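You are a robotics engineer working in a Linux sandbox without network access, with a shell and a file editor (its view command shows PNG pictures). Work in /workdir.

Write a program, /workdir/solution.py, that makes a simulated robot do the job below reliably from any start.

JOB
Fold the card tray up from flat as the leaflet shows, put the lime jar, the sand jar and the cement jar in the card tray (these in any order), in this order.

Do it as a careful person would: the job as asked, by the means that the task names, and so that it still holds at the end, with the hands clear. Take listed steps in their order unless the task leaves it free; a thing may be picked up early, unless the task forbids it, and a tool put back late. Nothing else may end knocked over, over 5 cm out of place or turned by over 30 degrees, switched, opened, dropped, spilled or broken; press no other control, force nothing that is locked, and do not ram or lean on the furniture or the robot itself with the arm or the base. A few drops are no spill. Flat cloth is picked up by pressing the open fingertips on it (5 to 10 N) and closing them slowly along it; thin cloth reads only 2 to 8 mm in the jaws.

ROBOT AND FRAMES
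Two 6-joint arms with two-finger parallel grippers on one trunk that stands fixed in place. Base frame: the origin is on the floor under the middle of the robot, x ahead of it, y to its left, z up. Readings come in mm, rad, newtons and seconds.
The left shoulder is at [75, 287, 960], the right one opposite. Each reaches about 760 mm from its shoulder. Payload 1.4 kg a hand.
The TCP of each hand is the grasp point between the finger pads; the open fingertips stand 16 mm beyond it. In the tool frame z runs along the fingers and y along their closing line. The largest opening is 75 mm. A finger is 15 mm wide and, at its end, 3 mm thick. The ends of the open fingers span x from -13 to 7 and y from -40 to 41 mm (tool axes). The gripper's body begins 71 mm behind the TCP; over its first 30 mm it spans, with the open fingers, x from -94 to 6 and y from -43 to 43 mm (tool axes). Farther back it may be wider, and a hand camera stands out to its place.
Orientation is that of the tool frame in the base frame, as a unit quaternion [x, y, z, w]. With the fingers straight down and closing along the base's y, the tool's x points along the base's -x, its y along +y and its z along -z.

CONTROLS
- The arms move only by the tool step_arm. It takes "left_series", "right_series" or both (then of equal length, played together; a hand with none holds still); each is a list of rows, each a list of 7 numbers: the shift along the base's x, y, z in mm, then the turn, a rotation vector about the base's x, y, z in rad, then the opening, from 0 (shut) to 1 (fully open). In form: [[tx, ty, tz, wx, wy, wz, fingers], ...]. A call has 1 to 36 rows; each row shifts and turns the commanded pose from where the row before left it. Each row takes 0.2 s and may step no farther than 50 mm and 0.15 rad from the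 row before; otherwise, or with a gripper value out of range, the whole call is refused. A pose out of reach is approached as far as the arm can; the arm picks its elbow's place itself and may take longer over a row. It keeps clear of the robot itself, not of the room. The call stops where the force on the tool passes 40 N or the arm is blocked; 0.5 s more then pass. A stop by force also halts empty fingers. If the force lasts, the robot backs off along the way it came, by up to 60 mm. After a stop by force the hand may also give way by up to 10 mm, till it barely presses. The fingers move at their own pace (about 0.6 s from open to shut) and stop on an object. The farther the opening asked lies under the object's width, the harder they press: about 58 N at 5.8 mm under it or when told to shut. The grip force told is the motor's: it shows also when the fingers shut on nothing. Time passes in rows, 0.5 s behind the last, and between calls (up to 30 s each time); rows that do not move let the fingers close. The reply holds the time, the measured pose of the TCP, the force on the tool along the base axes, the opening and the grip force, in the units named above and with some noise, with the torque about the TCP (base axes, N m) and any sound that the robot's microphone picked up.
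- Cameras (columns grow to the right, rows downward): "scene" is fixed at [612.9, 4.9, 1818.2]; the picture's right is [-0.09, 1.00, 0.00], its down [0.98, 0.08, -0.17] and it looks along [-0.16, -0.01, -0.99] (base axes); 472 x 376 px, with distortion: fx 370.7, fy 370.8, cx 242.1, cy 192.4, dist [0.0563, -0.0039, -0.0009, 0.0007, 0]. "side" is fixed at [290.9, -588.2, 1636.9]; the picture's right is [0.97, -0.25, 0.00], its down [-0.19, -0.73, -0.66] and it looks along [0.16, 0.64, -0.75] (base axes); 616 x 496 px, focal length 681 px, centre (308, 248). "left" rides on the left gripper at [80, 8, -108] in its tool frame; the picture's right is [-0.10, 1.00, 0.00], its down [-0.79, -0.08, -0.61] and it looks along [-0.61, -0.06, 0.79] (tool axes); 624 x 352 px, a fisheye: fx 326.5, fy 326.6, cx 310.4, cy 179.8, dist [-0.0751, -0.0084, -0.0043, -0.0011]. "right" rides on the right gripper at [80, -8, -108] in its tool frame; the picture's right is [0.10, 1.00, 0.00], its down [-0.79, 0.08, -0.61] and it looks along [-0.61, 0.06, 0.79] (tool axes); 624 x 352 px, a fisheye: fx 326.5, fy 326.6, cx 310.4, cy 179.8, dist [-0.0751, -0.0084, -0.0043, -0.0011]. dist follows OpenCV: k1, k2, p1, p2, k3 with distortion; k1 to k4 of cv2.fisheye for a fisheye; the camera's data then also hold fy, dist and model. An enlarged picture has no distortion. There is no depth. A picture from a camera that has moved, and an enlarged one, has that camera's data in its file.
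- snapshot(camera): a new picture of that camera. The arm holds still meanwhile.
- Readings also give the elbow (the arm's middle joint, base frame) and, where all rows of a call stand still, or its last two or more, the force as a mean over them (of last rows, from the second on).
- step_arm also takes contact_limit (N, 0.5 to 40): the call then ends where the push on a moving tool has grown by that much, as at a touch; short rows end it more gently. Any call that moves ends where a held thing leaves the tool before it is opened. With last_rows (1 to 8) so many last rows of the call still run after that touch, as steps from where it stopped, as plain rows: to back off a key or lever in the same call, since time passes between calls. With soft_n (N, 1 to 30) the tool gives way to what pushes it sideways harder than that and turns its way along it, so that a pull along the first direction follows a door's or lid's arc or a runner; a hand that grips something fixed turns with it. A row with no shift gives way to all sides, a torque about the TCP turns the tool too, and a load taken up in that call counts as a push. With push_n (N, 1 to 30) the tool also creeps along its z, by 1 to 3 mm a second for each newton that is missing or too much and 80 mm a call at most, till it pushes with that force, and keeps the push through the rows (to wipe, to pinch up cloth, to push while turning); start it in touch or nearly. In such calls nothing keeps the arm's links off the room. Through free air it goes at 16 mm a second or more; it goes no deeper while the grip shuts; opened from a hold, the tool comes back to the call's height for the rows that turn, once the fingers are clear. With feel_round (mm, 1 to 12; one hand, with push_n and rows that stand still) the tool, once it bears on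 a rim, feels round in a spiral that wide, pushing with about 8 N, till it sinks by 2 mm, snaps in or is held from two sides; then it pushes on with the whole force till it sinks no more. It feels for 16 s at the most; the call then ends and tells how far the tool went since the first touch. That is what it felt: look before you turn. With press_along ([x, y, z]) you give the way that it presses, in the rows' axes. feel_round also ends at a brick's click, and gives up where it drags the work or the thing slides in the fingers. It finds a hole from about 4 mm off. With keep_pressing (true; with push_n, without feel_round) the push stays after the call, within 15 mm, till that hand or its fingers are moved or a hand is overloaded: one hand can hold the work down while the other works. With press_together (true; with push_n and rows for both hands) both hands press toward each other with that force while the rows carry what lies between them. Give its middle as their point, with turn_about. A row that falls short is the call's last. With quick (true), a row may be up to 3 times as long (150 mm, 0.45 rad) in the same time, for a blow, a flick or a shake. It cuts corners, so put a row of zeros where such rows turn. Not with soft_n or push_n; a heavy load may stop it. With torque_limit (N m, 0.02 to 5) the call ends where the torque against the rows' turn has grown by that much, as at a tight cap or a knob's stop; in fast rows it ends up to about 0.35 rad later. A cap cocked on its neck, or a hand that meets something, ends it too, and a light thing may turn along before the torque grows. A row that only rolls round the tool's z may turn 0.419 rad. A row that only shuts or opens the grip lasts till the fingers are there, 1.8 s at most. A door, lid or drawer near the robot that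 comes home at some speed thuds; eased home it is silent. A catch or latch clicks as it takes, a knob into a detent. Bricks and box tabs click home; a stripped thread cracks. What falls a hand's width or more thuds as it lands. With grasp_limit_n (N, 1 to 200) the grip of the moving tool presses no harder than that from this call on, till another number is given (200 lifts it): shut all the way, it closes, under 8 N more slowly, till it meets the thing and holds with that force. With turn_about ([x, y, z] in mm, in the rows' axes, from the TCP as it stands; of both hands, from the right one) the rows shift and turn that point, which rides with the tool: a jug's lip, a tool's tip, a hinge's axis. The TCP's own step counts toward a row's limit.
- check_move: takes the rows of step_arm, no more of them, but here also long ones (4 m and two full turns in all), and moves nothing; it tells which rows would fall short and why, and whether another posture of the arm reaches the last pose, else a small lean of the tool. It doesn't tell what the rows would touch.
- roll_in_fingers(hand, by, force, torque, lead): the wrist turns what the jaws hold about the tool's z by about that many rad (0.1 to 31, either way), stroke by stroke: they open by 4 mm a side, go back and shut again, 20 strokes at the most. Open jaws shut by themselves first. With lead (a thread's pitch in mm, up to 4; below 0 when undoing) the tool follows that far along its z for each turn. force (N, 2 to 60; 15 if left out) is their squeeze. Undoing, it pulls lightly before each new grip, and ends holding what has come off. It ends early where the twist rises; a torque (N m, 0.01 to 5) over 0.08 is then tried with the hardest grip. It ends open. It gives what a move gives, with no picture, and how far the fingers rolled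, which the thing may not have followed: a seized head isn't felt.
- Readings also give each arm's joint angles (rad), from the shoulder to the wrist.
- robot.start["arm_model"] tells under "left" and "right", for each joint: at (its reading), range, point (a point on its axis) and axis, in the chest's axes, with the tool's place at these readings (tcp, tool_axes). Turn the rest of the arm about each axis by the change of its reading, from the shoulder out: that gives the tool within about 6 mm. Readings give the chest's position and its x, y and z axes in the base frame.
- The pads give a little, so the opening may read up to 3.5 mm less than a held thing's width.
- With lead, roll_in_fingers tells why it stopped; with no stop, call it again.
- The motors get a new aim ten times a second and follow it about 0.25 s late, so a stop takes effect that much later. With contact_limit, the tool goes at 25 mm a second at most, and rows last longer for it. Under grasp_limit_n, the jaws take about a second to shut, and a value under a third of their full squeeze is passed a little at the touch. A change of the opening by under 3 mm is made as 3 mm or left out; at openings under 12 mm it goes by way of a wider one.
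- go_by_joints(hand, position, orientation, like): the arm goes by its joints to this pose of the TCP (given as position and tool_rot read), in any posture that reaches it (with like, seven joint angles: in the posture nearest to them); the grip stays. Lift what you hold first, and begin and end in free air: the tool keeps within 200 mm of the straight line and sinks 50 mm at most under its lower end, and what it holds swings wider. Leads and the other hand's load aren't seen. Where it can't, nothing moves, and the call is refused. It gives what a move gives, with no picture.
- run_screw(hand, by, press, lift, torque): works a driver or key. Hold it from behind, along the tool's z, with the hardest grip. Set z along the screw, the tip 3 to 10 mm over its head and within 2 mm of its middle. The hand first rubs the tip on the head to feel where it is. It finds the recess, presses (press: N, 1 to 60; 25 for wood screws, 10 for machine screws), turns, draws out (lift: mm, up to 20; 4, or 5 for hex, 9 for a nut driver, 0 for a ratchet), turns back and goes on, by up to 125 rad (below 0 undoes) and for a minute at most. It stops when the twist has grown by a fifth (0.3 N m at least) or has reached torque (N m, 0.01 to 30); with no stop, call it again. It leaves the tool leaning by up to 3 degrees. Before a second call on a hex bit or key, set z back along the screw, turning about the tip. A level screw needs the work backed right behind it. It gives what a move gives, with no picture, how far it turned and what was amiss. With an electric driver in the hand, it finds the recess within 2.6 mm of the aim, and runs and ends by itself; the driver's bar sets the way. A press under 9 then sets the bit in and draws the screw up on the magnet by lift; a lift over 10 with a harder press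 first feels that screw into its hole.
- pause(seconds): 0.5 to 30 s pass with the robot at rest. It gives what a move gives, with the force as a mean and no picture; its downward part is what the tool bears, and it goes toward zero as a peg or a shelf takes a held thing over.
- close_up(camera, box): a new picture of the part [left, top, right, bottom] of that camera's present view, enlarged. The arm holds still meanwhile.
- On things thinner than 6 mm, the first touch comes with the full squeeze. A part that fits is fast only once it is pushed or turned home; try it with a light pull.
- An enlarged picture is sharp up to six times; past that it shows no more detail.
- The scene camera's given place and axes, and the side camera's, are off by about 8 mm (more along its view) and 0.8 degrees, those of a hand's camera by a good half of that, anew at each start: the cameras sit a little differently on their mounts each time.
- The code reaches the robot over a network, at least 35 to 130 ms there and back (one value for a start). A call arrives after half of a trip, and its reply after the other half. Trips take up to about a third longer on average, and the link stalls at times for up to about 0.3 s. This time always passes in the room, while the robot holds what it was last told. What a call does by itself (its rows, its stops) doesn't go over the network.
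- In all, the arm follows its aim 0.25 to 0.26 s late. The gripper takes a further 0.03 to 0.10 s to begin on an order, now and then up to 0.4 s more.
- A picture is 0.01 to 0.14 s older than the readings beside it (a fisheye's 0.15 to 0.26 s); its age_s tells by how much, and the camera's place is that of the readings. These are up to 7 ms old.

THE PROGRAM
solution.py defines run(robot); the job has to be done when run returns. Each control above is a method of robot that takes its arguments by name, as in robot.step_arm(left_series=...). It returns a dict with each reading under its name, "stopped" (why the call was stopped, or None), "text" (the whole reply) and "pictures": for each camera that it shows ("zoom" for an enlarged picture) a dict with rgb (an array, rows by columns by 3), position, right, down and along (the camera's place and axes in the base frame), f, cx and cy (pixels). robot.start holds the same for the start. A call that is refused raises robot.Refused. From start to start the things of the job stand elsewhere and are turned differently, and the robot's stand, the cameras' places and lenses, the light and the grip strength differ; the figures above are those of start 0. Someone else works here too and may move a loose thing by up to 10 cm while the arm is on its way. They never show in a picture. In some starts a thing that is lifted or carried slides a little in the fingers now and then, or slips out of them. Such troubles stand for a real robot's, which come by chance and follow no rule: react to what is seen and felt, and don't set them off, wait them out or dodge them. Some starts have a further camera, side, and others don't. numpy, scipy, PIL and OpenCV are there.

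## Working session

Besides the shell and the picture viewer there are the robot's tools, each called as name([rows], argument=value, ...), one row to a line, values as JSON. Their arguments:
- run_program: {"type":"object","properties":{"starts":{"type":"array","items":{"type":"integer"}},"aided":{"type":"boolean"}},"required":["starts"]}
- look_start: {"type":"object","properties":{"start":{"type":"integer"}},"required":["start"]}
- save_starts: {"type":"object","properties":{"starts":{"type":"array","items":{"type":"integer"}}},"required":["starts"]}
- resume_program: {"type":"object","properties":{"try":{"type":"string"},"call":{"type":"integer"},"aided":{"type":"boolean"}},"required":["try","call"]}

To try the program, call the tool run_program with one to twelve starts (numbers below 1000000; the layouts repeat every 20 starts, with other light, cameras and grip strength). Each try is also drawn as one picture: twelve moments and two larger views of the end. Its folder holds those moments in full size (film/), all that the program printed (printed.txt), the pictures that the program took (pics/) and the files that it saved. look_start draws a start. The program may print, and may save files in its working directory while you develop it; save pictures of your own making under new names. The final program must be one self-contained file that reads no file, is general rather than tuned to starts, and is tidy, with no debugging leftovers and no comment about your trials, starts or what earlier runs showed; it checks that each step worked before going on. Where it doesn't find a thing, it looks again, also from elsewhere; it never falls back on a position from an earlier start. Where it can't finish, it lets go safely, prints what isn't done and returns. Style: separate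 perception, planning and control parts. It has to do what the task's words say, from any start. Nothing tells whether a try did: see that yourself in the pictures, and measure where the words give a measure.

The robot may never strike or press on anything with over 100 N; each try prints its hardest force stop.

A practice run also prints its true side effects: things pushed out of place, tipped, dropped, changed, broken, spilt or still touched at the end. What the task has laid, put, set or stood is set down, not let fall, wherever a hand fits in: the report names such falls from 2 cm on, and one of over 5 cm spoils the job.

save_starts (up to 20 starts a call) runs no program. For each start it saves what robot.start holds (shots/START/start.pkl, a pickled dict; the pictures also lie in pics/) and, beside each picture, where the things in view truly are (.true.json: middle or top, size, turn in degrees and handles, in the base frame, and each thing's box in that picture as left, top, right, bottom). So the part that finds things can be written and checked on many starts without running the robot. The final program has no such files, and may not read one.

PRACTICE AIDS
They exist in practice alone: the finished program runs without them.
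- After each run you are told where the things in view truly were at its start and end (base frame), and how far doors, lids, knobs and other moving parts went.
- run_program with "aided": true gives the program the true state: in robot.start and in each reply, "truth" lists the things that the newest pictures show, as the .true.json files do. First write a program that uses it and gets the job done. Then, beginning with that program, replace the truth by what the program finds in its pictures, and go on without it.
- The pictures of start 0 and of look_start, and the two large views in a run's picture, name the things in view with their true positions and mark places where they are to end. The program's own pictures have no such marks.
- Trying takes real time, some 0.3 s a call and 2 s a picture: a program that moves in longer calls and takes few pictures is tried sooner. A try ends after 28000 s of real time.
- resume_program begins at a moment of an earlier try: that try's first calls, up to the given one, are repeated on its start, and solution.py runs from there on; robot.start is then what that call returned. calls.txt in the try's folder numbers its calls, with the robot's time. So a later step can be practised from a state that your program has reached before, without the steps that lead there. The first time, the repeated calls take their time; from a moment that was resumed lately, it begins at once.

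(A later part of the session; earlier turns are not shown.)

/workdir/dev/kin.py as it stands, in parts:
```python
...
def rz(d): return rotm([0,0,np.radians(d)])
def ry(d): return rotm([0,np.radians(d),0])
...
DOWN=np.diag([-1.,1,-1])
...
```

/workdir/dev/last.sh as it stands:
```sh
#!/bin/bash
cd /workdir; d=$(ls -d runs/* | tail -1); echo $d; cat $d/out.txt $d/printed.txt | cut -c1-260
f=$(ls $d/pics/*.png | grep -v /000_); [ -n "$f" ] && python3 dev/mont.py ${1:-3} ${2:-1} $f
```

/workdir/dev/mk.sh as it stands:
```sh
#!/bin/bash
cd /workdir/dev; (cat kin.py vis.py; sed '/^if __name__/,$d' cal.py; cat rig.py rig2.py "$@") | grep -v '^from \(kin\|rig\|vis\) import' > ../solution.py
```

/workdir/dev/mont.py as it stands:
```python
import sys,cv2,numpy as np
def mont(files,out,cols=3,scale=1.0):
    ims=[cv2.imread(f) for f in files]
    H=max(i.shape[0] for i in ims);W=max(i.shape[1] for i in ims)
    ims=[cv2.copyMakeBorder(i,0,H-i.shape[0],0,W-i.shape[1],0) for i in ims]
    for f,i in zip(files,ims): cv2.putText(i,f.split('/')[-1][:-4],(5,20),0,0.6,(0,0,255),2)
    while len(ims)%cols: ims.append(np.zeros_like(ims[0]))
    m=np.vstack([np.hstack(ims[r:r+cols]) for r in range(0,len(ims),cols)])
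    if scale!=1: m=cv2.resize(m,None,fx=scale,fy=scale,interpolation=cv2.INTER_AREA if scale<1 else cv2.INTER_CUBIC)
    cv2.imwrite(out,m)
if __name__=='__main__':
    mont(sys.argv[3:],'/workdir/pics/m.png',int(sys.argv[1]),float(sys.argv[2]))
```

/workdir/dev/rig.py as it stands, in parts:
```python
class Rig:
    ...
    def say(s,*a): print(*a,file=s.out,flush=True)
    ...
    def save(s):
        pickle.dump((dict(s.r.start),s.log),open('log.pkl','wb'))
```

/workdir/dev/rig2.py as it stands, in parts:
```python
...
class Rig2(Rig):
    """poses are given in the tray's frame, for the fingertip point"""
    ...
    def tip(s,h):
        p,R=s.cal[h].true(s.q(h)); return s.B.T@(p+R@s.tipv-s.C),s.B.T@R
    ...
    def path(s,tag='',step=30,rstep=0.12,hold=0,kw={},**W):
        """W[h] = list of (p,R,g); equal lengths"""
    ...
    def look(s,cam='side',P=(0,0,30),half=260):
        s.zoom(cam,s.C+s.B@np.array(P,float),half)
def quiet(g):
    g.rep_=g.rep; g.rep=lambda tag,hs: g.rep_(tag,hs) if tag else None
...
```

```bash
cd /workdir; cat dev/vis.py dev/cal.py dev/e7.py dev/dry.py dev/e3.py
```

```text
from kin import *
TABLE=740.; THICK=3.
def outline():
    q=[(124.4,0),(124.4,105.9),(122.4,105.9),(120,143),(107,167.4),(74,167.4),None,(64,169),(60.8,229),(48,229),None,(22,229),(0,229)]
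    segs=[]
    for a,b in zip(q,q[1:]):
        if a is None or b is None: continue
        a=np.array(a,float);b=np.array(b,float)
        if np.linalg.norm(a-b)<5: continue
        d=(b-a)/np.linalg.norm(b-a); n=np.array([d[1],-d[0]])
        for su in(1,-1):
            for sv in(1,-1): segs.append((a*[su,sv],b*[su,sv],n*[su,sv]))
    P=[];N=[]
    for a,b,n in segs:
        L=np.linalg.norm(a-b); k=max(2,int(L/5))
        for f in np.linspace(2/L,1-2/L,k): P.append(np.r_[a+f*(b-a),THICK]); N.append(np.r_[n,0])
    return np.array(P),np.array(N)
OUT_P,OUT_N=outline()
POLY=np.array([(124.4,0),(124.4,105.9),(120,143),(107,167.4),(64,167.4),(60.8,229),(0,229)])
POLY=np.r_[POLY,(POLY*[-1,1])[::-1]]; POLY=np.r_[POLY,(POLY*[1,-1])[::-1]]
def warmth(rgb):
    f=cv2.GaussianBlur(rgb.astype('f4'),(0,0),0.8)
    return (f[...,0]-f[...,2])/(f.sum(-1)+30), f.mean(-1)
def sample(im,uv): 
    return cv2.remap(im,uv[...,0].astype('f4'),uv[...,1].astype('f4'),cv2.INTER_LINEAR,borderMode=cv2.BORDER_CONSTANT,borderValue=np.nan)
def cam_pose(c): return np.array(c['position'],float),np.array([c['right'],c['down'],c['along']]).T
def ortho(R):
    u,_,v=np.linalg.svd(R); return u@v
def fit_cam(c,p,R,reach=(30,16,8,4,3,3),show=None):
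    """camera pose (p,R) in the blank's frame"""
    w,gr=warmth(c['rgb']); R=ortho(R)
    f=c['rgb'].astype('f4'); 
    for rad in reach:
        P=OUT_P.copy()
        side=((p-P)*OUT_N).sum(1)>0
        P[side,2]=0.0
        uv=proj_cam(c,(P-p)@R); tn=np.cross(OUT_N,[0,0,1.])
        t=proj_cam(c,(P+tn-p)@R)-uv; n=np.c_[t[:,1],-t[:,0]]; n/=np.linalg.norm(n,axis=1)[:,None]
        n*=np.sign((n*(proj_cam(c,(P+OUT_N-p)@R)-uv)).sum(1))[:,None]
        s=np.arange(-rad-4,rad+4.01,0.5); g=uv[:,None]+s[None,:,None]*n[:,None]
        W=sample(w,g); G=sample(gr,g)
        D=W[:,:-8]-W[:,8:]; ok=(G[:,8:]>0.75*G[:,:-8])&(G[:,:-8]>50)
        D=np.where(ok&np.isfinite(D),D,0)
        i=D.argmax(1); r=np.arange(len(P)); best=D[r,i]
        good=best>0.045
        off=np.zeros(len(P))
        for j in np.flatnonzero(good):
            lo=max(0,i[j]-1); seg=W[j,lo:i[j]+10]; d=np.maximum(0,seg[:-1]-seg[1:])**2; 
            if not np.isfinite(d).all(): good[j]=False; continue
            off[j]=s[lo]+0.25+0.5*(d@np.arange(len(d)))/d.sum()
        Q=P[good]; tg=(uv+off[:,None]*n)[good]; ng=n[good]
        def res(x): return np.r_[((proj_cam(c,(Q-p-x[:3])@(rotm(x[3:]/200)@R))-tg)*ng).sum(1),x*0.01]
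        o=least_squares(res,np.zeros(6),loss='cauchy',f_scale=max(0.5,rad/6))
        p=p+o.x[:3]; R=rotm(o.x[3:]/200)@R
    e=o.fun[:-6]; inl=np.abs(e)<1.2
    if show:
        im=cv2.resize(c['rgb'][...,::-1],None,fx=2,fy=2)
        for a,b in zip(tg,inl): cv2.circle(im,tuple(int(x) for x in (a+0.25)*2),1,(0,255,0) if b else (0,0,255),-1)
        cv2.imwrite(show,im)
    return p,R,dict(n=int(inl.sum()),tot=len(e),rms=float(np.sqrt((e[inl]**2).mean())),Q=Q[inl],tg=tg[inl],ng=ng[inl])
MOUNT={'left':(np.array([80,8,-108.]),ortho(np.array([[-0.097,0.995,0],[-0.787,-0.077,-0.612],[-0.609,-0.059,0.791]]).T)),
       'right':(np.array([80,-8,-108.]),ortho(np.array([[0.097,0.995,0],[-0.787,0.077,-0.612],[-0.609,0.059,0.791]]).T))}
def find_tips(pics,h):
    c=pics[0]; mp,mR=MOUNT[h]
    g=np.median([p['rgb'].astype('f4').max(-1) for p in pics],0).astype('f4')
    out=[]
    for sy in(-1,1):
        uv=proj_cam(c,(np.array([6,sy*39.3,15.5])-mp)@mR)
        x0,y0=int(uv[0])-40,int(uv[1])-40; S=8
        w=cv2.resize(g[y0:y0+90,x0:x0+80],None,fx=S,fy=S,interpolation=cv2.INTER_CUBIC)
        lo,hi=np.percentile(w,8),np.percentile(w,65)
        n,lab,stt,_=cv2.connectedComponentsWithStats((w<(lo+hi)/2).astype('u1'))
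        m=lab==1+stt[1:,4].argmax()
        ys,xs=np.nonzero(m); top=ys.min()
        lo=np.median(w[m&(np.arange(len(w))[:,None]<top+12*S)])
        sel=ys<top+2.5*S
        out.append([x0+(xs[sel].mean()+.5)/S-.5,y0+(top+.0)/S-.5])
    return np.array(out)
def unproject(c,uv):
    uv=np.asarray(uv,float); x=(uv[...,0]-c['cx'])/c['f']; y=(uv[...,1]-c['cy'])/c.get('fy',c['f'])
    if c.get('model')=='fisheye':
        r=np.hypot(x,y)+1e-9; t=r.copy(); k=c['dist']
        for _ in range(12): t2=t*t; t=r/(1+t2*(k[0]+t2*(k[1]+t2*(k[2]+t2*k[3]))))
        return np.stack([x/r*np.sin(t),y/r*np.sin(t),np.cos(t)],-1)
    d=np.stack([x,y,np.ones_like(x)],-1)
    if c.get('model')=='radial':
        for _ in range(8): d[...,:2]+=(uv-proj_cam(c,d))/c['f']
    return d/np.linalg.norm(d,axis=-1,keepdims=True)
def tips_mid(c,h,uv,sep=78.6):
    mp,mR=MOUNT[h]; d=unproject(c,uv)@mR.T
    s=np.linalg.lstsq(np.c_[-d[0],d[1]],[0,sep,0],rcond=None)[0]
    return mp+(s[0]*d[0]+s[1]*d[1])/2
from vis import *
MASS=np.array([0,1.4,0.98,0.47,0.4,0.75])
def gravity(k,q):
    p,R,P,A,L=k.chain(q)
    com=np.array([P[1],(P[1]+P[2])/2,(P[2]+P[3])/2,(P[3]+P[4])/2,(P[4]+P[5])/2,p+R@[-40,0,-100]])
    out=np.zeros(6)
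    for i in range(1,6):
        m=(MASS[i:,None]*(com[i:]-P[i])).sum(0); out[i]=-9.81e-3*(A[i,0]*m[1]-A[i,1]*m[0])
    return out
X0=np.r_[np.zeros(12),0,0.0,0.3,0.5,0.3,0.1,np.zeros(6),np.zeros(6)]
SG=np.r_[[2]*6,[5]*3,[0.4]*3,0.01,0.05,0.1,0.2,0.3,0.1,[12]*3,[1.0]*3,[0.15]*6]
class Cal:
    def __init__(s,k,h,x=None): s.k=k; s.h=h; s.x=X0.copy() if x is None else x
    def true(s,q,x=None,d=0,G=None):
        x=s.x if x is None else x; k=s.k
        if G is None: G=gravity(k,q)
        p,R=k.fk(q+np.radians(x[:6]+x[12:18]*G+x[24:30]*d))
        Rb=rotm(np.radians(x[21:24])); return Rb@(p-k.pt[0])+k.pt[0]+x[18:21],Rb@R
    def mount(s,x=None):
        x=s.x if x is None else x; mp,mR=MOUNT[s.h]; return mp+x[6:9],rotm(np.radians(x[9:12]))@mR
    def solve(s,p,R,q):
        pn,Rn=p.copy(),R.copy()
        for _ in range(4):
            q,e=s.k.ik(pn,Rn,q); pt,Rt=s.true(q); pq,Rq=s.k.fk(q)
            pn=pq+p-pt; Rn=R@Rt.T@Rq
        return pn,Rn,q,e
    def fit(s,views,tips):
        G=[gravity(s.k,v['q']) for v in views]; c=views[0]['c']
        TP=np.array([[6,-39.3,15.5],[6,39.3,15.5]])
        def res(x):
            mp,mR=s.mount(x); out=[]
            for v,g in zip(views,G):
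                p,R=s.true(v['q'],x,v['d'],g)
                out.append(((proj_cam(c,(v['Q']-p-R@mp)@(R@mR))-v['tg'])*v['ng']).sum(1)*0.7)
            return np.r_[np.concatenate(out),(proj_cam(c,(TP-mp)@mR)-tips).ravel()/0.15,(x-X0)/SG]
        o=least_squares(res,s.x); s.x=o.x
        return np.sqrt((o.fun[:-34]**2).mean())/0.7,o.fun[-34:-30]*0.15
if __name__=='__main__':
  import sys
  np.set_printoptions(precision=2)
  for run in sys.argv[1:]:
    st,B,C,data=pickle.load(open(f'../runs/{run}/cal.pkl','rb')); X={}
    for h in('left','right'):
        k=Kin(st,h); D=[d for d in data if d[0]==h]
        Q=[np.array(d[2][h+'_joint angles'])[JI] for d in D]
        DQ=[np.sign(b-a) for a,b in zip([Q[0]]+Q[:-1],Q)]
        V=[dict(q=q,d=dq,c=d[1],Q=d[5]['Q'][::3]@B.T+C,tg=d[5]['tg'][::3],ng=d[5]['ng'][::3]) for q,dq,d in zip(Q,DQ,D)]
        cal=Cal(k,h); print(run,h,cal.fit(V,find_tips([d[1] for d in D],h)),cal.x); X[h]=cal.x
    pickle.dump(X,open(f'x_{run[4:]}.pkl','wb'))
def run(robot):
    g=Rig2(robot,'start8'); quiet(g)
    RR=rx(45)@DOWN
    g.path('',left=([40,160,130],DOWN,0),right=([-30,-200,160],RR,0))
    g.path('',right=([0,-20,12],RR,0))
    g.path('',right=([0,-20,5],RR,0,[0,0,-2]),hold=2)
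    g.path('hold',right=([0,-20,5],RR,0,[0,0,-15]),hold=2)
    V=[('closed x',rx(-15)@DOWN,0,[6,0,16]),
       ('closed x lean',rx(-15)@ry(12)@DOWN,0,[6,0,16]),
       ('closed y',ry(10)@rz(-90)@DOWN,0,[-1,-3,16])]
    for name,R,w,tv in V:
        g.say('==',name)
        g.tipv=np.array([-1.,0,16]); g.tg['left']=g.tip('left')
        g.path('',left=([120,40,60],R,w),hold=2)
        g.tipv=np.array(tv,float); g.tg['left']=g.tip('left'); v=-22
        g.path('',left=([129,v,12],R,w),hold=1)
        g.path('touch',left=([127,v,0],R,w,[0,0,-2]),hold=2)
        def H(f): return (g.tg['right'][0],RR,0,[f*.5,0,-15])
        g.tg['right']=(np.array([0,-20,5])+RR@(g.tipv-[-1,0,16]),RR)
        for f in (2,4,7): g.path('in' if f==7 else '',left=([124.4,v,0],R,w,[-f,0,-1.5]),right=H(f),hold=1)
        g.look()
        ok=True
        for fz in (0,1,2,3,4,5,6):
            g.path(f'up{fz}',left=([124.4,v,0],R,w,[-7,0,fz]),hold=1)
            p=g.tip('left')[0]
            if p[2]>ang(g,'back wall')+9: ok=False; break
            if ang(g,'back wall')>15: break
        if ok: break
        g.path('',left=([110,v,40],R,w),right=H(0),hold=1)
    g.look()
    g.save()
import sys,os,pickle,json,glob,numpy as np
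sys.path.insert(0,'/workdir'); os.chdir('/tmp')
import solution as S
class Fake:
    class Refused(Exception): pass
    def __init__(s,i):
        s.start=pickle.load(open(f'/workdir/shots/{i}/start.pkl','rb')); T={}
        for f in glob.glob(f'/workdir/shots/{i}/pics/*.true.json'):
            for t in json.load(open(f))['things']: T[t['name']]=t
        s.start['truth']=list(T.values()); s.st=dict(s.start); s.k={h:S.Kin(s.start,h) for h in('left','right')}
        s.q={h:np.array(s.start[h+'_joint angles'])[S.JI] for h in s.k}
    def step_arm(s,**k):
        for h in s.k:
            for row in k.get(h+'_series',[]):
                p=np.array(s.st[h+'_position'])+row[:3]; R=S.rotm(row[3:6])@S.Rot.from_quat(s.st[h+'_tool_rot']).as_matrix()
                s.q[h],e=s.k[h].ik(p,R,s.q[h]); s.st[h+'_position']=p; s.st[h+'_tool_rot']=S.Rot.from_matrix(R).as_quat()
                s.st[h+'_joint angles']=np.insert(s.q[h],2,0); s.st[h+'_width']=75*row[6]
        return dict(s.st)
    def __getattr__(s,n): return lambda **k: dict(s.st)
S.Rig.save=lambda s:None
S.run(Fake(int(sys.argv[1])))
L=open('/tmp/out.txt').read().split('\n')
print('\n'.join(l[:200] for l in L if 'short' in l or len(sys.argv)>2))
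def run(robot):
    g=Rig(robot)
    T={t['name']:t for t in robot.start['truth']}
    C=np.array(T['card tray']['centre'],float)
    rng=np.random.default_rng(1)
    park={'left':([250,430,1000],DOWN,1.0),'right':([250,-400,1000],DOWN,1.0)}
    g.go(**park)
    g.zoom('scene',C,290)
    for h,sg in (('left',1),('right',-1)):
        k=g.kin[h]; n=0
        while n<16:
            yaw=rng.uniform(-100,100); R=rx(-sg*rng.uniform(-10,45))@ry(rng.uniform(-30,20))@rz(yaw)@DOWN
            al=R@[-0.61,0,0.79]
            if al[2]>-0.55: continue
            aim=C+np.r_[rng.uniform(-50,50),rng.uniform(-80,80),0]
            dist=rng.uniform(200,330)
            dirn=R@[-0.42,0,0.9]
            p=aim-dirn*dist-R@[80,0,-108]
            if p[2]<800 or p[0]<260 or p[0]>520: continue
            if min((p+R@c)[2] for c in([-94,60,-71],[-94,-60,-71],[80,0,-108]))<830: continue
            q=g.q(h); ok=True; c,Rc=g.cmd[h]
            for f in np.linspace(0,1,8):
                q,e=k.ik(c+f*(p-c),rotm(f*rv(R@Rc.T))@Rc,q)
                if e>1 or np.minimum(q-k.lim[:,0],k.lim[:,1]-q).min()<0.03: ok=False
            if not ok: continue
            n+=1
            g.go(hold=2,**{h:(p,R,1.0)}); g.show('v',[h])
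            g.call('snapshot',camera=h)
        g.go(**{h:(g.cmd[h][0]+[0,0,60],DOWN,1.0)})
        g.go(**{h:park[h]})
    g.save()
```

View /workdir/start0/pics/000_side.png

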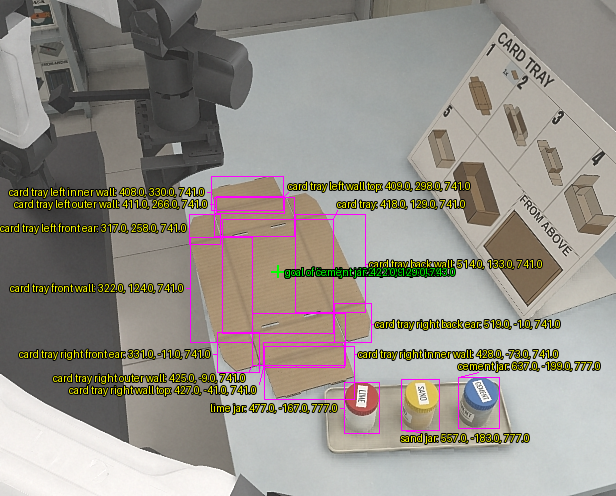

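```bash
cd /workdir; bash dev/last.sh; ls pics; ls runs/011_start8 runs/011_start8/film
```

```text
runs/011_start8
4 hold  r [ -3.7 -27.1  -0.7] d[-3.7 -7.1 -5.7] Fs[ -1.1  -5.3 -11.2] F[  0.3   0.8 -17.2] w0 | tray [0, 1, 1] yaw 0 tilt 0  
== closed x
7 touch  l [128.4 -19.6   1.4] d[1.4 2.4 1.4] Fs[-0.  -0.5 -2.8] F[-2.1  0.7 -2.9] w0 | tray [0, 1, 1] yaw 0 tilt 0  
10 in  l [122.  -21.2   0.7] d[-2.4  0.8  0.7] Fs[-7.8  0.5  0.2] F[-5.  -0.4 -1.9] w0 r [ -6.4 -28.3   0. ] d[ 0.6 -8.3 -5. ] Fs[  2.6  -4.3 -12.5] F[  4.8   2.6 -17.9] w0 | tray [0, 1, 1] yaw 0 tilt 0  
12 up0  l [121.9 -21.    1. ] d[-2.5  1.   1. ] Fs[-7.6  0.3  1.3] F[-5.4 -1.5 -1.3] w0 | tray [0, 1, 1] yaw 0 tilt 0  
13 up1  l [121.9 -21.1   1. ] d[-2.5  0.9  1. ] Fs[-7.6  0.3  2.2] F[-4.6 -1.7  0. ] w0 | tray [0, 1, 1] yaw 0 tilt 0  
14 up2  l [122.5 -21.6   2. ] d[-1.9  0.4  2. ] Fs[-7.4  0.2  2.9] F[-6.2 -1.2  0.9] w0 | tray [0, 1, 1] yaw 0 tilt 0 B=1 
15 up3  l [122.4 -21.6   2.9] d[-2.   0.4  2.9] Fs[-7.4  0.1  3.8] F[-6.5 -0.8  1.1] w0 | tray [0, 1, 1] yaw 0 tilt 0 B=1 
16 up4  l [122.3 -22.8   4.6] d[-2.1 -0.8  4.6] Fs[-7.2  0.2  4.1] F[-5.8 -0.7  1.7] w0 | tray [0, 1, 1] yaw 0 tilt 0 B=1 
17 up5  l [121.8 -22.    6.9] d[-2.6  0.   6.9] Fs[-7.2 -0.   4.3] F[-8.  -0.7  1.7] w0 | tray [0, 1, 1] yaw 0 tilt 0 B=4 
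18 up6  l [ 77.8 -27.5  20.3] d[-46.6  -5.5  20.3] Fs[-0.9 -0.9 -1.2] F[-0.7  0.1 -0.4] w0 | tray [0, 1, 1] yaw 0 tilt 0 B=1 
== closed x lean
   IK short left 28 [10.6 95.6  2.  88.  71.7  5.8] [129. -22.  12.]
   IK short left 211 [ 10.7 118.    2.   88.   71.4   5.7] [127. -22.   0.]
22 touch  l [132.  -19.9   6.7] d[0. 0. 0.] Fs[0. 0. 0.] F[ 5.4 -0.8  0.1] w0 | tray [1, 1, 1] yaw 0 tilt 0 rbe=0 lbe=0 stopped in row 2 (left hand): the force on the tool passed its limit at 40 N (the readings are from after the stop); the commanded pose is n
25 in  l [ 89.  -19.7   9.2] d[-35.4   2.3   9.2] Fs[-3.4 -0.8 -2.9] F[-3.8  0.3 -0.8] w0 r [ 14.8 -23.    5.5] d[21.8 -3.   0.5] Fs[  0.5  -5.2 -10.9] F[3.1 0.9 0.2] w0 | tray [-1, 2, 1] yaw 0 tilt 0 rbe=0 lbe=0 
27 up0  l [ 87.9 -21.3  10.4] d[-36.5   0.7  10.4] Fs[-3.1 -0.6 -1.5] F[ 5.3 -0.5  0.1] w0 | tray [-1, 2, 1] yaw 0 tilt 0 rbe=0 
== closed y
31 touch  l [130.9 -23.    2.8] d[ 3.9 -1.   2.8] Fs[-0.3  0.3 -3.2] F[-0.6  0.6 -1.4] w0 | tray [-7, 2, 1] yaw 0 tilt 0  
34 in  l [106.7 -18.1   3.3] d[0. 0. 0.] Fs[0. 0. 0.] F[-2.6 -2.1 -1.2] w0 r [  6.  -27.2   2.7] d[0. 0. 0.] Fs[0. 0. 0.] F[ 6.4  3.4 -1.1] w0 | tray [-16, 3, 1] yaw 0 tilt 0   left hand out of reach, approached as far as the arm can: row 2 (row 2: the arm wou
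36 up0  l [106.7 -18.1   3.3] d[0. 0. 0.] Fs[0. 0. 0.] F[-6.2 -0.6  0.7] w0 | tray [-16, 3, 1] yaw 1 tilt 0   left hand out of reach, approached as far as the arm can: row 1 (row 1: the arm would meet the other arm; short by 14.0 mm and 0.052 rad)
37 up1  l [106.7 -18.1   3.3] d[0. 0. 0.] Fs[0. 0. 0.] F[-5.2  0.2 -0.1] w0 | tray [-16, 3, 1] yaw 1 tilt 0   left hand out of reach, approached as far as the arm can: row 1 (row 1: the arm would meet the other arm; short by 14.0 mm and 0.052 rad)
38 up2  l [106.7 -18.1   3.3] d[0. 0. 0.] Fs[0. 0. 0.] F[-5.4 -1.1 -0.9] w0 | tray [-17, 3, 1] yaw 1 tilt 0   left hand out of reach, approached as far as the arm can: row 1 (row 1: the arm would meet the other arm; short by 13.0 mm and 0.052 rad)
39 up3  l [106.7 -18.1   3.3] d[0. 0. 0.] Fs[0. 0. 0.] F[-5.  -0.4 -0.8] w0 | tray [-17, 3, 1] yaw 1 tilt 0   left hand out of reach, approached as far as the arm can: row 1 (row 1: the arm would meet the other arm; short by 10.0 mm and 0.035 rad)
40 up4  l [106.1 -17.8   2.9] d[0. 0. 0.] Fs[0. 0. 0.] F[-4.9 -0.8 -0.9] w0 | tray [-17, 3, 1] yaw 1 tilt 0   left hand out of reach, approached as far as the arm can: row 1 (row 1: the arm would meet the other arm; short by 10.0 mm and 0.035 rad)
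41 up5  l [105.6 -17.7   3.1] d[0. 0. 0.] Fs[0. 0. 0.] F[-5.2 -0.7 -0.1] w0 | tray [-17, 3, 1] yaw 1 tilt 0   left hand out of reach, approached as far as the arm can: row 1 (row 1: the arm would meet the other arm; short by 9.0 mm and 0.035 rad)
42 up6  l [105.6 -17.7   3.1] d[0. 0. 0.] Fs[0. 0. 0.] F[-5.5 -1.4 -0.9] w0 | tray [-17, 3, 1] yaw 1 tilt 0   left hand out of reach, approached as far as the arm can: row 1 (row 1: the arm would meet the other arm; short by 10.0 mm and 0.035 rad)
all_scene.png
f00.png
f01.png
f02.png
f03.png
f04.png
f05.png
f06.png
f07.png
f08.png
f09.png
f10.png
f11.png
f12.png
f13.png
f14.png
f15.png
f16.png
f17.png
f18.png
f19.png
f20.png
f21.png
f22.png
f23.png
f24.png
f25.png
f26.png
f27.png
f28.png
f29.png
f30.png
f31.png
m.png
rect.png
rect_raw.png
runs/011_start8:
calls.txt
film
film.png
log.pkl
out.txt
pics
printed.txt
solution.py

runs/011_start8/film:
00_0s.png
01_6s.png
02_11s.png
03_11s.png
04_17s.png
05_23s.png
06_28s.png
07_33s.png
08_38s.png
09_38s.png
10_44s.png
11_48s.png
```

```bash
cd /workdir; ls runs/002_start0/pics runs/003_start0/pics runs/004_start0/pics; cat dev/e1.py | head -40; cat shots/8/pics/000_side.true.json | python3 -c "
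import json,sys
d=json.load(sys.stdin)
for t in d['things']: print(t)
print([k for k in d])"
```

```text
runs/002_start0/pics:
000_left.json
000_left.png
000_right.json
000_right.png
000_scene.json
000_scene.png
000_side.json
000_side.png
001_zoom.json
001_zoom.png
002_zoom.json
002_zoom.png
003_zoom.json
003_zoom.png
004_zoom.json
004_zoom.png
005_zoom.json
005_zoom.png
006_zoom.json
006_zoom.png
007_zoom.json
007_zoom.png

runs/003_start0/pics:
000_left.json
000_left.png
000_right.json
000_right.png
000_scene.json
000_scene.png
000_side.json
000_side.png
046_left.json
046_left.png
047_zoom.json
047_zoom.png
050_left.json
050_left.png
051_zoom.json
051_zoom.png
053_zoom.json
053_zoom.png
056_zoom.json
056_zoom.png
057_zoom.json
057_zoom.png
059_zoom.json
059_zoom.png
060_zoom.json
060_zoom.png

runs/004_start0/pics:
000_left.json
000_left.png
000_right.json
000_right.png
000_scene.json
000_scene.png
000_side.json
000_side.png
002_zoom.json
002_zoom.png
003_zoom.json
003_zoom.png
004_zoom.json
004_zoom.png
005_zoom.json
005_zoom.png
006_zoom.json
006_zoom.png
007_zoom.json
007_zoom.png
008_zoom.json
008_zoom.png
009_zoom.json
009_zoom.png
010_zoom.json
010_zoom.png
014_zoom.json
014_zoom.png
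016_zoom.json
016_zoom.png
019_zoom.json
019_zoom.png
020_zoom.json
020_zoom.png
023_zoom.json
023_zoom.png
024_zoom.json
024_zoom.png
def run(robot):
    import os
    print(os.getcwd(), os.listdir('.'))
    g=Rig(robot)
    t=time.time()
    r=g.go(left=([400,130,850],DOWN,1.0))
    print(time.time()-t, r.keys(), r.get('pictures',{}).keys()); print(r['text']); print(r.get('truth'))
    g.show('a')
    for i in range(3):
        g.go(left=([400,130,850],DOWN,1.0)); g.show('still',['left'])
    for i in range(6):
        g.go(left=([400+2*i+2,130,850],DOWN,1.0)); g.show('x',['left'])
    for i in range(6):
        g.go(left=([410-2*i,130,850],DOWN,1.0)); g.show('x',['left'])
    for i in range(6):
        g.go(left=([400,130,848-2*i],DOWN,1.0)); g.show('z',['left'])
    for i in range(6):
        g.go(left=([400,130,840+2*i],DOWN,1.0)); g.show('z',['left'])
    for i in range(6):
        g.go(left=([400,132+2*i,850],DOWN,1.0)); g.show('y',['left'])
    for i in range(6):
        g.go(left=([400,140-2*i,850],DOWN,1.0)); g.show('y',['left'])
    t=time.time()
    r=g.call('snapshot',camera='left'); print(time.time()-t, r['text'], r.keys()); print(r.get('truth'))
    g.zoom('side',[400,130,930],170)
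    g.go(left=([400,130,850],DOWN,0.0),hold=3); g.show('shut')
    g.call('snapshot',camera='left')
    g.zoom('side',[400,130,930],170)
    g.go(left=([400,130,850],rz(-90)@DOWN,0.0)); g.show('turned')
    g.zoom('side',[400,130,930],170)
    g.go(left=([400,130,850],rz(-90)@DOWN,1.0),hold=3); g.show('turned')
    g.zoom('side',[400,130,930],170)
    g.zoom('scene',[400,130,930],220)
    g.go(left=([400,130,850],rx(-80)@rz(-90)@DOWN,1.0),hold=3); g.show('turned')
    g.zoom('side',[400,200,880],170)
    g.zoom('scene',[400,200,880],170)
    print(g.call('check_move',left_series=[[600,0,0,0,0,0,1]]))
{'name': 'card tray', 'centre': [365.0, 180.0, 741.0], 'size': [216.0, 133.0, 3.0], 'yaw': -90.0, 'tilt': 0, 'foot_top_z': [740.0, 743.0], 'box': [283, 235, 406, 362]}
{'name': 'lime jar', 'centre': [323.0, -140.0, 777.0], 'size': [45.0, 45.0, 66.0], 'yaw': -90.0, 'tilt': 0, 'foot_top_z': [744.0, 810.0], 'box': [407, 132, 431, 176]}
{'name': 'card tray inside', 'top': [369.0, 180.0, 743.0], 'size': [172.0, 106.0], 'yaw': -90.0}
{'name': 'sand jar', 'centre': [405.0, -140.0, 777.0], 'size': [45.0, 45.0, 66.0], 'yaw': -90.0, 'tilt': 0, 'foot_top_z': [744.0, 810.0], 'box': [358, 136, 383, 168]}
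{'name': 'cement jar', 'centre': [487.0, -140.0, 777.0], 'size': [45.0, 45.0, 66.0], 'yaw': -90.0, 'tilt': 0, 'foot_top_z': [744.0, 810.0], 'box': [316, 117, 341, 160]}
{'name': 'jar tray', 'centre': [405.0, -140.0, 745.0], 'size': [100.0, 260.0, 10.0], 'yaw': -90.0, 'tilt': 0, 'foot_top_z': [740.0, 750.0], 'box': [297, 133, 443, 191]}
{'name': 'card tray front wall', 'centre': [269.0, 180.0, 741.0], 'moves': 'turns', 'axis': [0.0, 1.0, 0.0], 'pivot': [299.0, 180.0, 741.0], 'now': 0.0, 'shut_open': [90.0, 0.0], 'box': [377, 253, 442, 371]}
{'name': 'card tray right inner wall', 'centre': [365.0, -22.0, 741.0], 'handles': [[365.0, -42.0, 741.0]], 'moves': 'turns', 'axis': [-1.0, 0.0, 0.0], 'pivot': [365.0, 7.0, 741.0], 'now': 0.0, 'shut_open': [90.0, 0.0], 'box': [337, 190, 415, 224]}
{'name': 'card tray right front ear', 'centre': [271.0, 45.0, 741.0], 'handles': [[275.0, 21.0, 741.0]], 'moves': 'turns', 'axis': [-1.0, 0.0, 0.0], 'pivot': [269.0, 75.0, 741.0], 'now': 0.0, 'shut_open': [90.0, 0.0], 'box': [407, 228, 442, 261]}
{'name': 'card tray right wall top', 'centre': [365.0, 10.0, 741.0], 'moves': 'turns', 'axis': [-1.0, 0.0, 0.0], 'pivot': [365.0, 14.0, 741.0], 'now': 0.0, 'shut_open': [90.0, 0.0], 'box': [337, 210, 411, 227]}
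{'name': 'card tray right outer wall', 'centre': [365.0, 42.0, 741.0], 'moves': 'turns', 'axis': [-1.0, 0.0, 0.0], 'pivot': [365.0, 72.0, 741.0], 'now': 0.0, 'shut_open': [90.0, 0.0], 'box': [326, 212, 413, 252]}
{'name': 'card tray back wall', 'centre': [461.0, 180.0, 741.0], 'moves': 'turns', 'axis': [0.0, -1.0, 0.0], 'pivot': [432.0, 180.0, 741.0], 'now': 0.0, 'shut_open': [90.0, 0.0], 'box': [246, 229, 325, 337]}
{'name': 'card tray left front ear', 'centre': [271.0, 315.0, 741.0], 'handles': [[275.0, 339.0, 741.0]], 'moves': 'turns', 'axis': [1.0, 0.0, 0.0], 'pivot': [269.0, 285.0, 741.0], 'now': 0.0, 'shut_open': [90.0, 0.0], 'box': [370, 360, 418, 407]}
{'name': 'card tray left outer wall', 'centre': [365.0, 318.0, 741.0], 'moves': 'turns', 'axis': [1.0, 0.0, 0.0], 'pivot': [365.0, 288.0, 741.0], 'now': 0.0, 'shut_open': [90.0, 0.0], 'box': [269, 338, 377, 399]}
{'name': 'card tray right back ear', 'centre': [459.0, 45.0, 741.0], 'handles': [[455.0, 21.0, 741.0]], 'moves': 'turns', 'axis': [-1.0, 0.0, 0.0], 'pivot': [461.0, 75.0, 741.0], 'now': 0.0, 'shut_open': [90.0, 0.0], 'box': [293, 207, 332, 236]}
{'name': 'card tray left wall top', 'centre': [365.0, 350.0, 741.0], 'moves': 'turns', 'axis': [1.0, 0.0, 0.0], 'pivot': [365.0, 346.0, 741.0], 'now': 0.0, 'shut_open': [90.0, 0.0], 'box': [270, 373, 365, 402]}
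['time_s', 'things']
```

```bash
cd /workdir; python3 dev/mont.py 3 1 runs/004_start0/pics/00[2-9]_zoom.png runs/004_start0/pics/010_zoom.png; python3 -c "
from PIL import Image; print(Image.open('pics/m.png').size)"
```

```text
(1416, 1128)
```

View /workdir/pics/m.png

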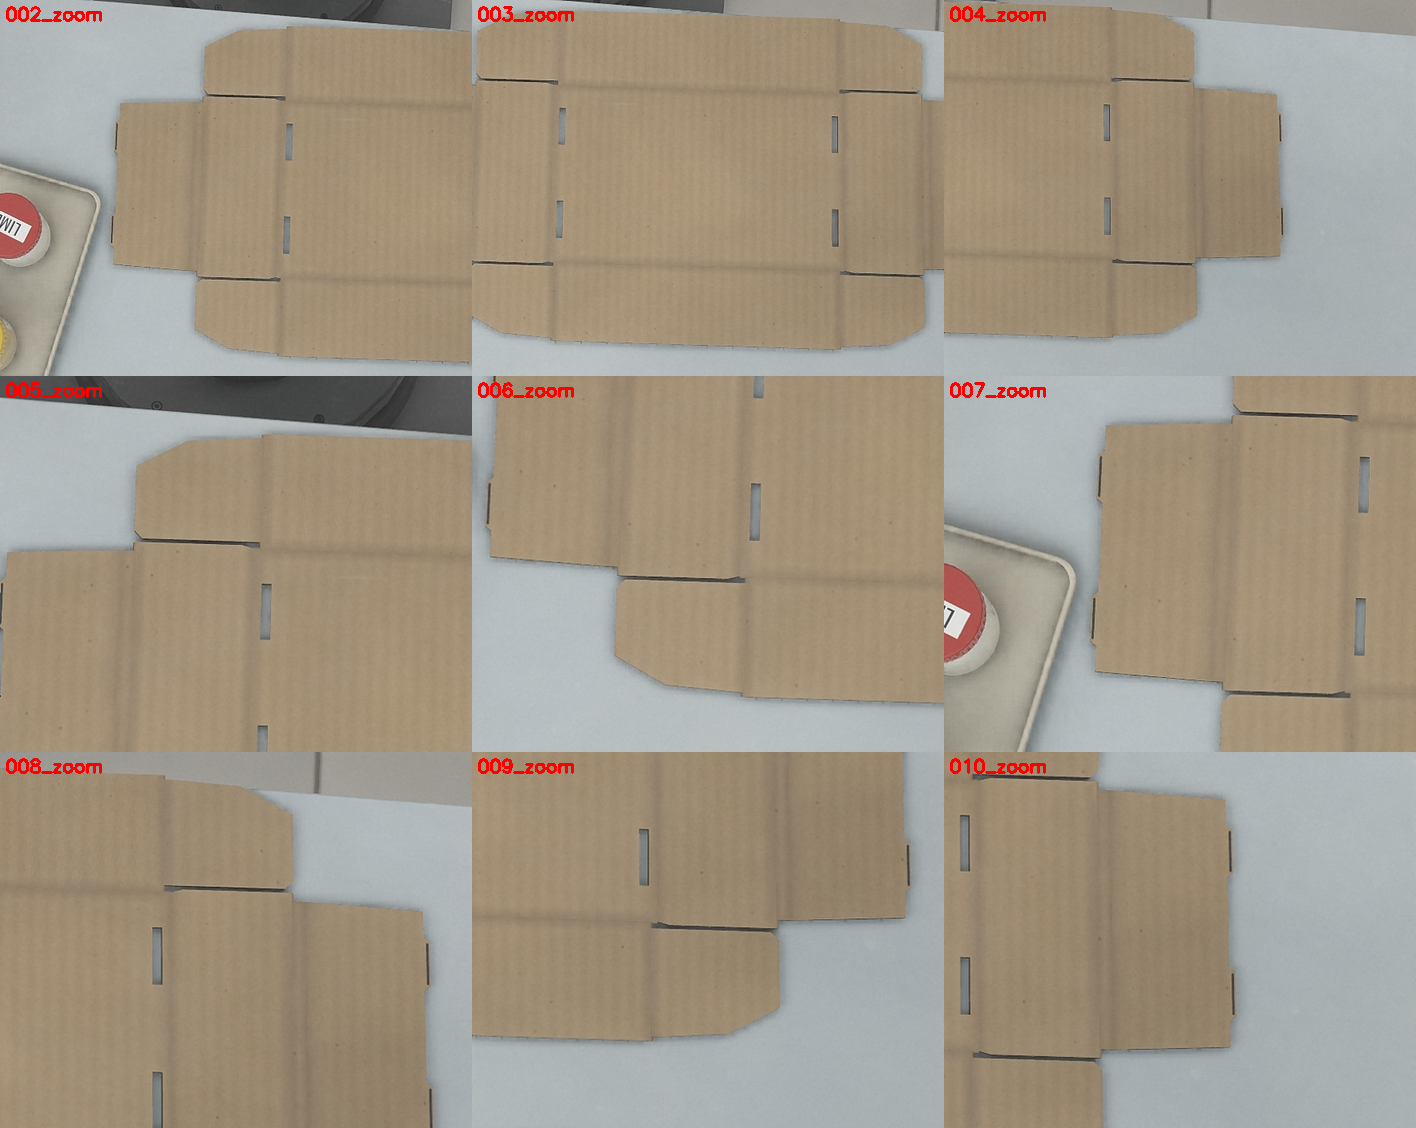

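```bash
cd /workdir; python3 dev/mont.py 3 0.85 runs/002_start0/pics/00[1-6]_zoom.png; python3 -c "
from PIL import Image; print(Image.open('pics/m.png').size)"
```

```text
(1571, 843)
```

View /workdir/pics/m.png

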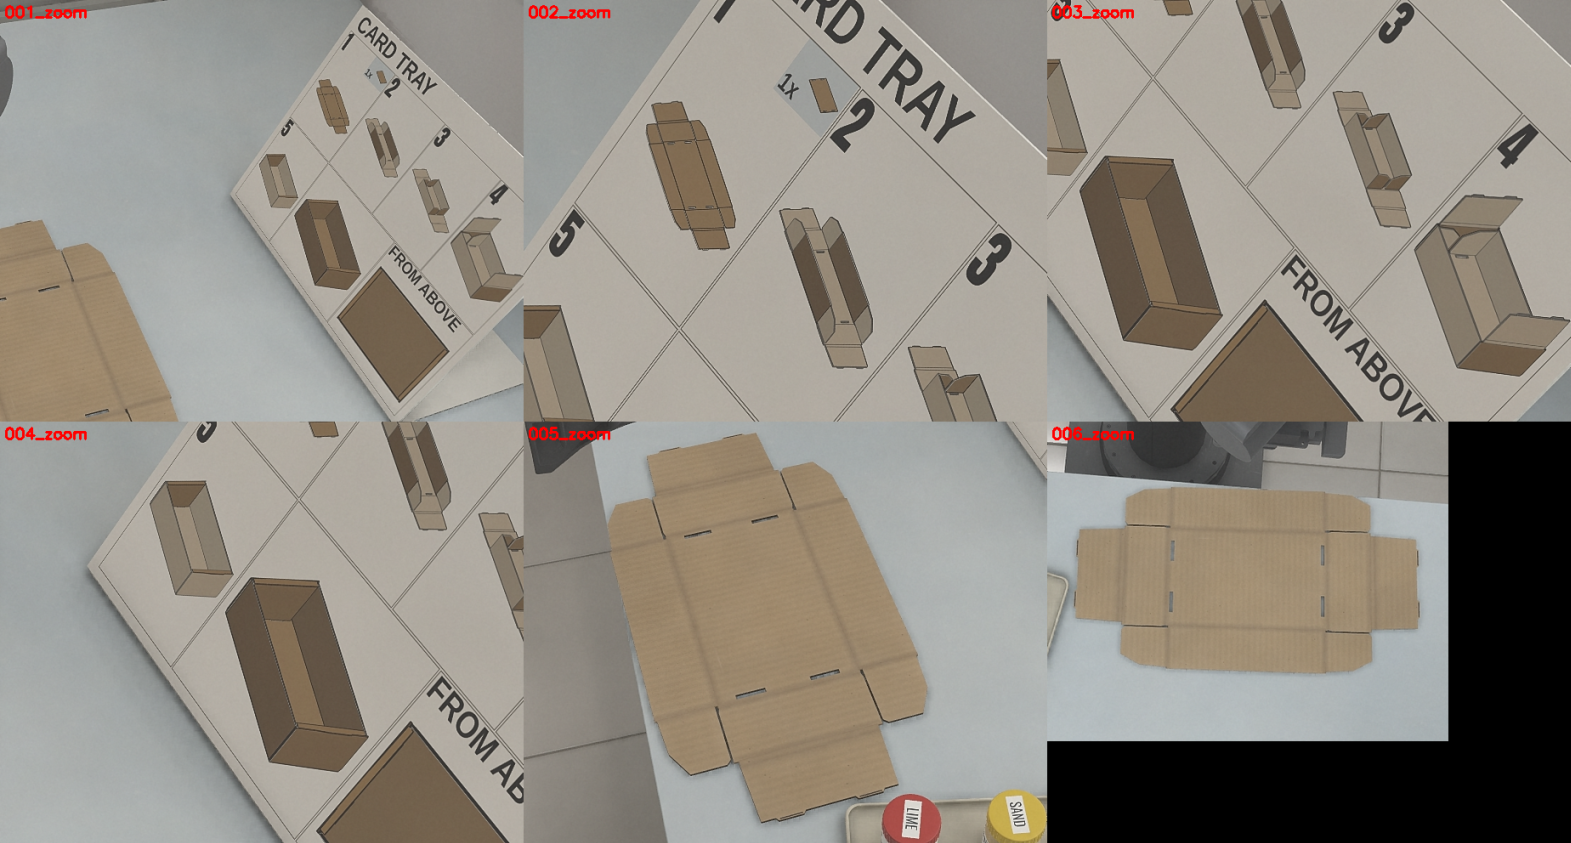

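```bash
cd /workdir/dev; cat > e8.py <<'E'
def run(robot):
    g=Rig2(robot,'start8'); quiet(g)
    R0=rz(90)@DOWN; v=40
    g.path('',left=([40,100,130],R0,1),right=([-100,-450,250],DOWN,0))
    g.tipv=np.array([-1.,37.5,16]); g.tg['left']=g.tip('left')
    def P(phi,w,F,z=3,u=55): return ([u,v,z],ry(-phi)@R0,w,[0,0,-F])
    g.path('above',left=P(-3,1,0,15),hold=2)
    g.path('touch',left=P(-3,1,3),hold=2)
    g.path('press',left=P(-3,1,20),hold=2)
    g.look(P=(80,40,20),half=110)
    g.tipv=np.array([-1.,34.5,16]); g.tg['left']=g.tip('left')
    g.path('close',left=P(-3,0,20),hold=3,kw=dict(grasp_limit_n=10))
    g.say(g.last['text'])
    g.look(P=(80,40,20),half=110)
    for phi in (3,10,20,30):
        g.path(f'phi{phi}',left=P(phi,0,20),rstep=0.05)
        if g.last['left_width']<40: break
    g.look(P=(80,40,20),half=110)
    g.path('open',left=P(30,1,20),hold=3)
    g.path('back',left=P(0,1,20),hold=3)
    g.look(P=(80,40,20),half=110)
    g.save()
E
bash mk.sh e8.py; python3 dry.py 8 v
```

```text
2 above  l [55. 40. 15.] d[-0.  0.  0.] Fs[-0.  0.  0.] F[ 0.7 -0.2  0.5] w75 | tray [0, 0, 1] yaw 0 tilt 0  
3 touch  l [51.8 43.3 -4.3] d[-3.2  3.3 -7.3] Fs[-0.  0.  0.] F[ 0.7 -0.2  0.5] w75 | tray [0, 0, 1] yaw 0 tilt 0  
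4 press  l [ 30.8  62.2 -43.5] d[-24.2  22.2 -46.5] Fs[-0.  0.  0.] F[ 0.7 -0.2  0.5] w75 | tray [0, 0, 1] yaw 0 tilt 0  
6 close  l [ 28.9  62.4 -43. ] d[-26.1  22.4 -46. ] Fs[-0.  0.  0.] F[ 0.7 -0.2  0.5] w0 | tray [0, 0, 1] yaw 0 tilt 0  
t: 0.0
left_position: [304.4, 139.2, 1005.7]
left_tool_rot: [0.001, 1.0, 0.0, 0.002]
left_ft_force: [-0.7, 0.2, -0.5]
left_ft_torque: [0.01, 0.0, -0.02]
left_width: 75.0
left_finger_force: 0.0
left_joint angles: [0.51, 0.225, 0.0, 1.473, 1.442, 1.573, 0.508]
left_elbow: [129.0, 261.9, 1217.1]
right_position: [305.8, -134.7, 982.1]
right_tool_rot: [-0.001, 1.0, 0.003, 0.0]
right_ft_force: [0.0, -0.7, -0.5]
right_ft_torque: [0.0, 0.02, 0.0]
right_width: 75.0
right_finger_force: 0.0
right_joint angles: [0.517, 0.232, 0.0, 1.557, 1.349, 1.566, 0.515]
right_elbow: [130.1, -260.0, 1216.9]
chest position: [0.1, -0.2, 959.9]
chest axes: [[1.0, 0.0, 0.0], [0.0, 1.0, 0.0], [0.0, 0.0, 1.0]]
8 phi3  l [ 11.3  63.9 -39.8] d[-43.7  23.9 -42.8] Fs[-0.  0.  0.] F[ 0.7 -0.2  0.5] w0 | tray [0, 0, 1] yaw 0 tilt 0  
10 open  l [-65.   70.4 -50.3] d[-120.    30.4  -53.3] Fs[-0.  0.  0.] F[ 0.7 -0.2  0.5] w75 | tray [0, 0, 1] yaw 0 tilt 0  
11 back  l [ 20.2  63.1 -41.1] d[-34.8  23.1 -44.1] Fs[-0.  0.  0.] F[ 0.7 -0.2  0.5] w75 | tray [0, 0, 1] yaw 0 tilt 0  
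```

run_program(starts=[8], aided=true)

```text
start 8: the program ran to its end; ended at 22 s after 15 calls; force stops 0; side effects: keep box is still touched; picture: runs/012_start8/film.png
truly, at the start (base frame, mm): card tray middle [365.0, 180.0, 741.0], turned -90.0 degrees; lime jar middle [323.0, -140.0, 777.0], turned -90.0 degrees; card tray inside top [369.0, 180.0, 743.0], turned -90.0 degrees; sand jar middle [405.0, -140.0, 777.0], turned -90.0 degrees; cement jar middle [487.0, -140.0, 777.0], turned -90.0 degrees; jar tray middle [405.0, -140.0, 745.0], turned -90.0 degrees; card tray front wall middle [269.0, 180.0, 741.0], turned to 0.0 degrees (shut 90.0, open 0.0); card tray right inner wall middle [365.0, -22.0, 741.0], turned to 0.0 degrees (shut 90.0, open 0.0); card tray right front ear middle [271.0, 45.0, 741.0], turned to 0.0 degrees (shut 90.0, open 0.0); card tray right wall top middle [365.0, 10.0, 741.0], turned to 0.0 degrees (shut 90.0, open 0.0); card tray right outer wall middle [365.0, 42.0, 741.0], turned to 0.0 degrees (shut 90.0, open 0.0); card tray back wall middle [461.0, 180.0, 741.0], turned to 0.0 degrees (shut 90.0, open 0.0); card tray left front ear middle [271.0, 315.0, 741.0], turned to 0.0 degrees (shut 90.0, open 0.0); card tray left outer wall middle [365.0, 318.0, 741.0], turned to 0.0 degrees (shut 90.0, open 0.0); card tray right back ear middle [459.0, 45.0, 741.0], turned to 0.0 degrees (shut 90.0, open 0.0); card tray left wall top middle [365.0, 350.0, 741.0], turned to 0.0 degrees (shut 90.0, open 0.0)
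truly, at the end (base frame, mm): card tray middle [365.0, 181.0, 742.0], turned -90.0 degrees; lime jar middle [323.0, -140.0, 777.0], turned -90.0 degrees; card tray inside top [369.0, 181.0, 743.0], turned -90.0 degrees; sand jar middle [405.0, -140.0, 777.0], turned -90.0 degrees; cement jar middle [487.0, -140.0, 777.0], turned -90.0 degrees; card tray back wall middle [461.0, 181.0, 744.0], turned to 6.0 degrees (shut 90.0, open 0.0); card tray left back ear middle [459.0, 316.0, 744.0], turned to 0.1 degrees (shut 90.0, open 0.0); card tray left outer wall middle [365.0, 318.0, 742.0], turned to 0.3 degrees (shut 90.0, open 0.0); card tray left wall top middle [365.0, 350.0, 742.0], turned to -0.0 degrees (shut 90.0, open 0.0); card tray right back ear middle [460.0, 46.0, 744.0], turned to -0.0 degrees (shut 90.0, open 0.0); card tray left inner wall middle [365.0, 382.0, 742.0], turned to -0.0 degrees (shut 90.0, open 0.0); card tray front wall middle [270.0, 180.0, 742.0], turned to -0.0 degrees (shut 90.0, open 0.0); card tray right outer wall middle [366.0, 43.0, 742.0], turned to 0.1 degrees (shut 90.0, open 0.0); card tray left front ear middle [271.0, 315.0, 742.0], turned to 0.1 degrees (shut 90.0, open 0.0); card tray right wall top middle [366.0, 11.0, 742.0], turned to -0.0 degrees (shut 90.0, open 0.0); card tray leaflet middle [716.0, 211.0, 873.0], turned -105.0 degrees
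truly, parts that move: card tray front wall turns from 90 (shut) to 0 (open) degrees: 0 at the start, 0 to 0 on the way, -0 at the end; card tray right inner wall turns from 90 (shut) to 0 (open) degrees: 0 at the start, 0 to 0 on the way, 0 at the end; card tray right front ear turns from 90 (shut) to 0 (open) degrees: 0 at the start, 0 to 0 on the way, -0 at the end; card tray right wall top turns from 90 (shut) to 0 (open) degrees: 0 at the start, 0 to 0 on the way, -0 at the end; card tray right outer wall turns from 90 (shut) to 0 (open) degrees: 0 at the start, 0 to 0.1 on the way, 0.1 at the end; card tray back wall turns from 90 (shut) to 0 (open) degrees: 0 at the start, 0 to 14.8 on the way, 6 at the end; card tray left front ear turns from 90 (shut) to 0 (open) degrees: 0 at the start, 0 to 0.1 on the way, 0.1 at the end; card tray left outer wall turns from 90 (shut) to 0 (open) degrees: 0 at the start, 0 to 0.3 on the way, 0.3 at the end
```

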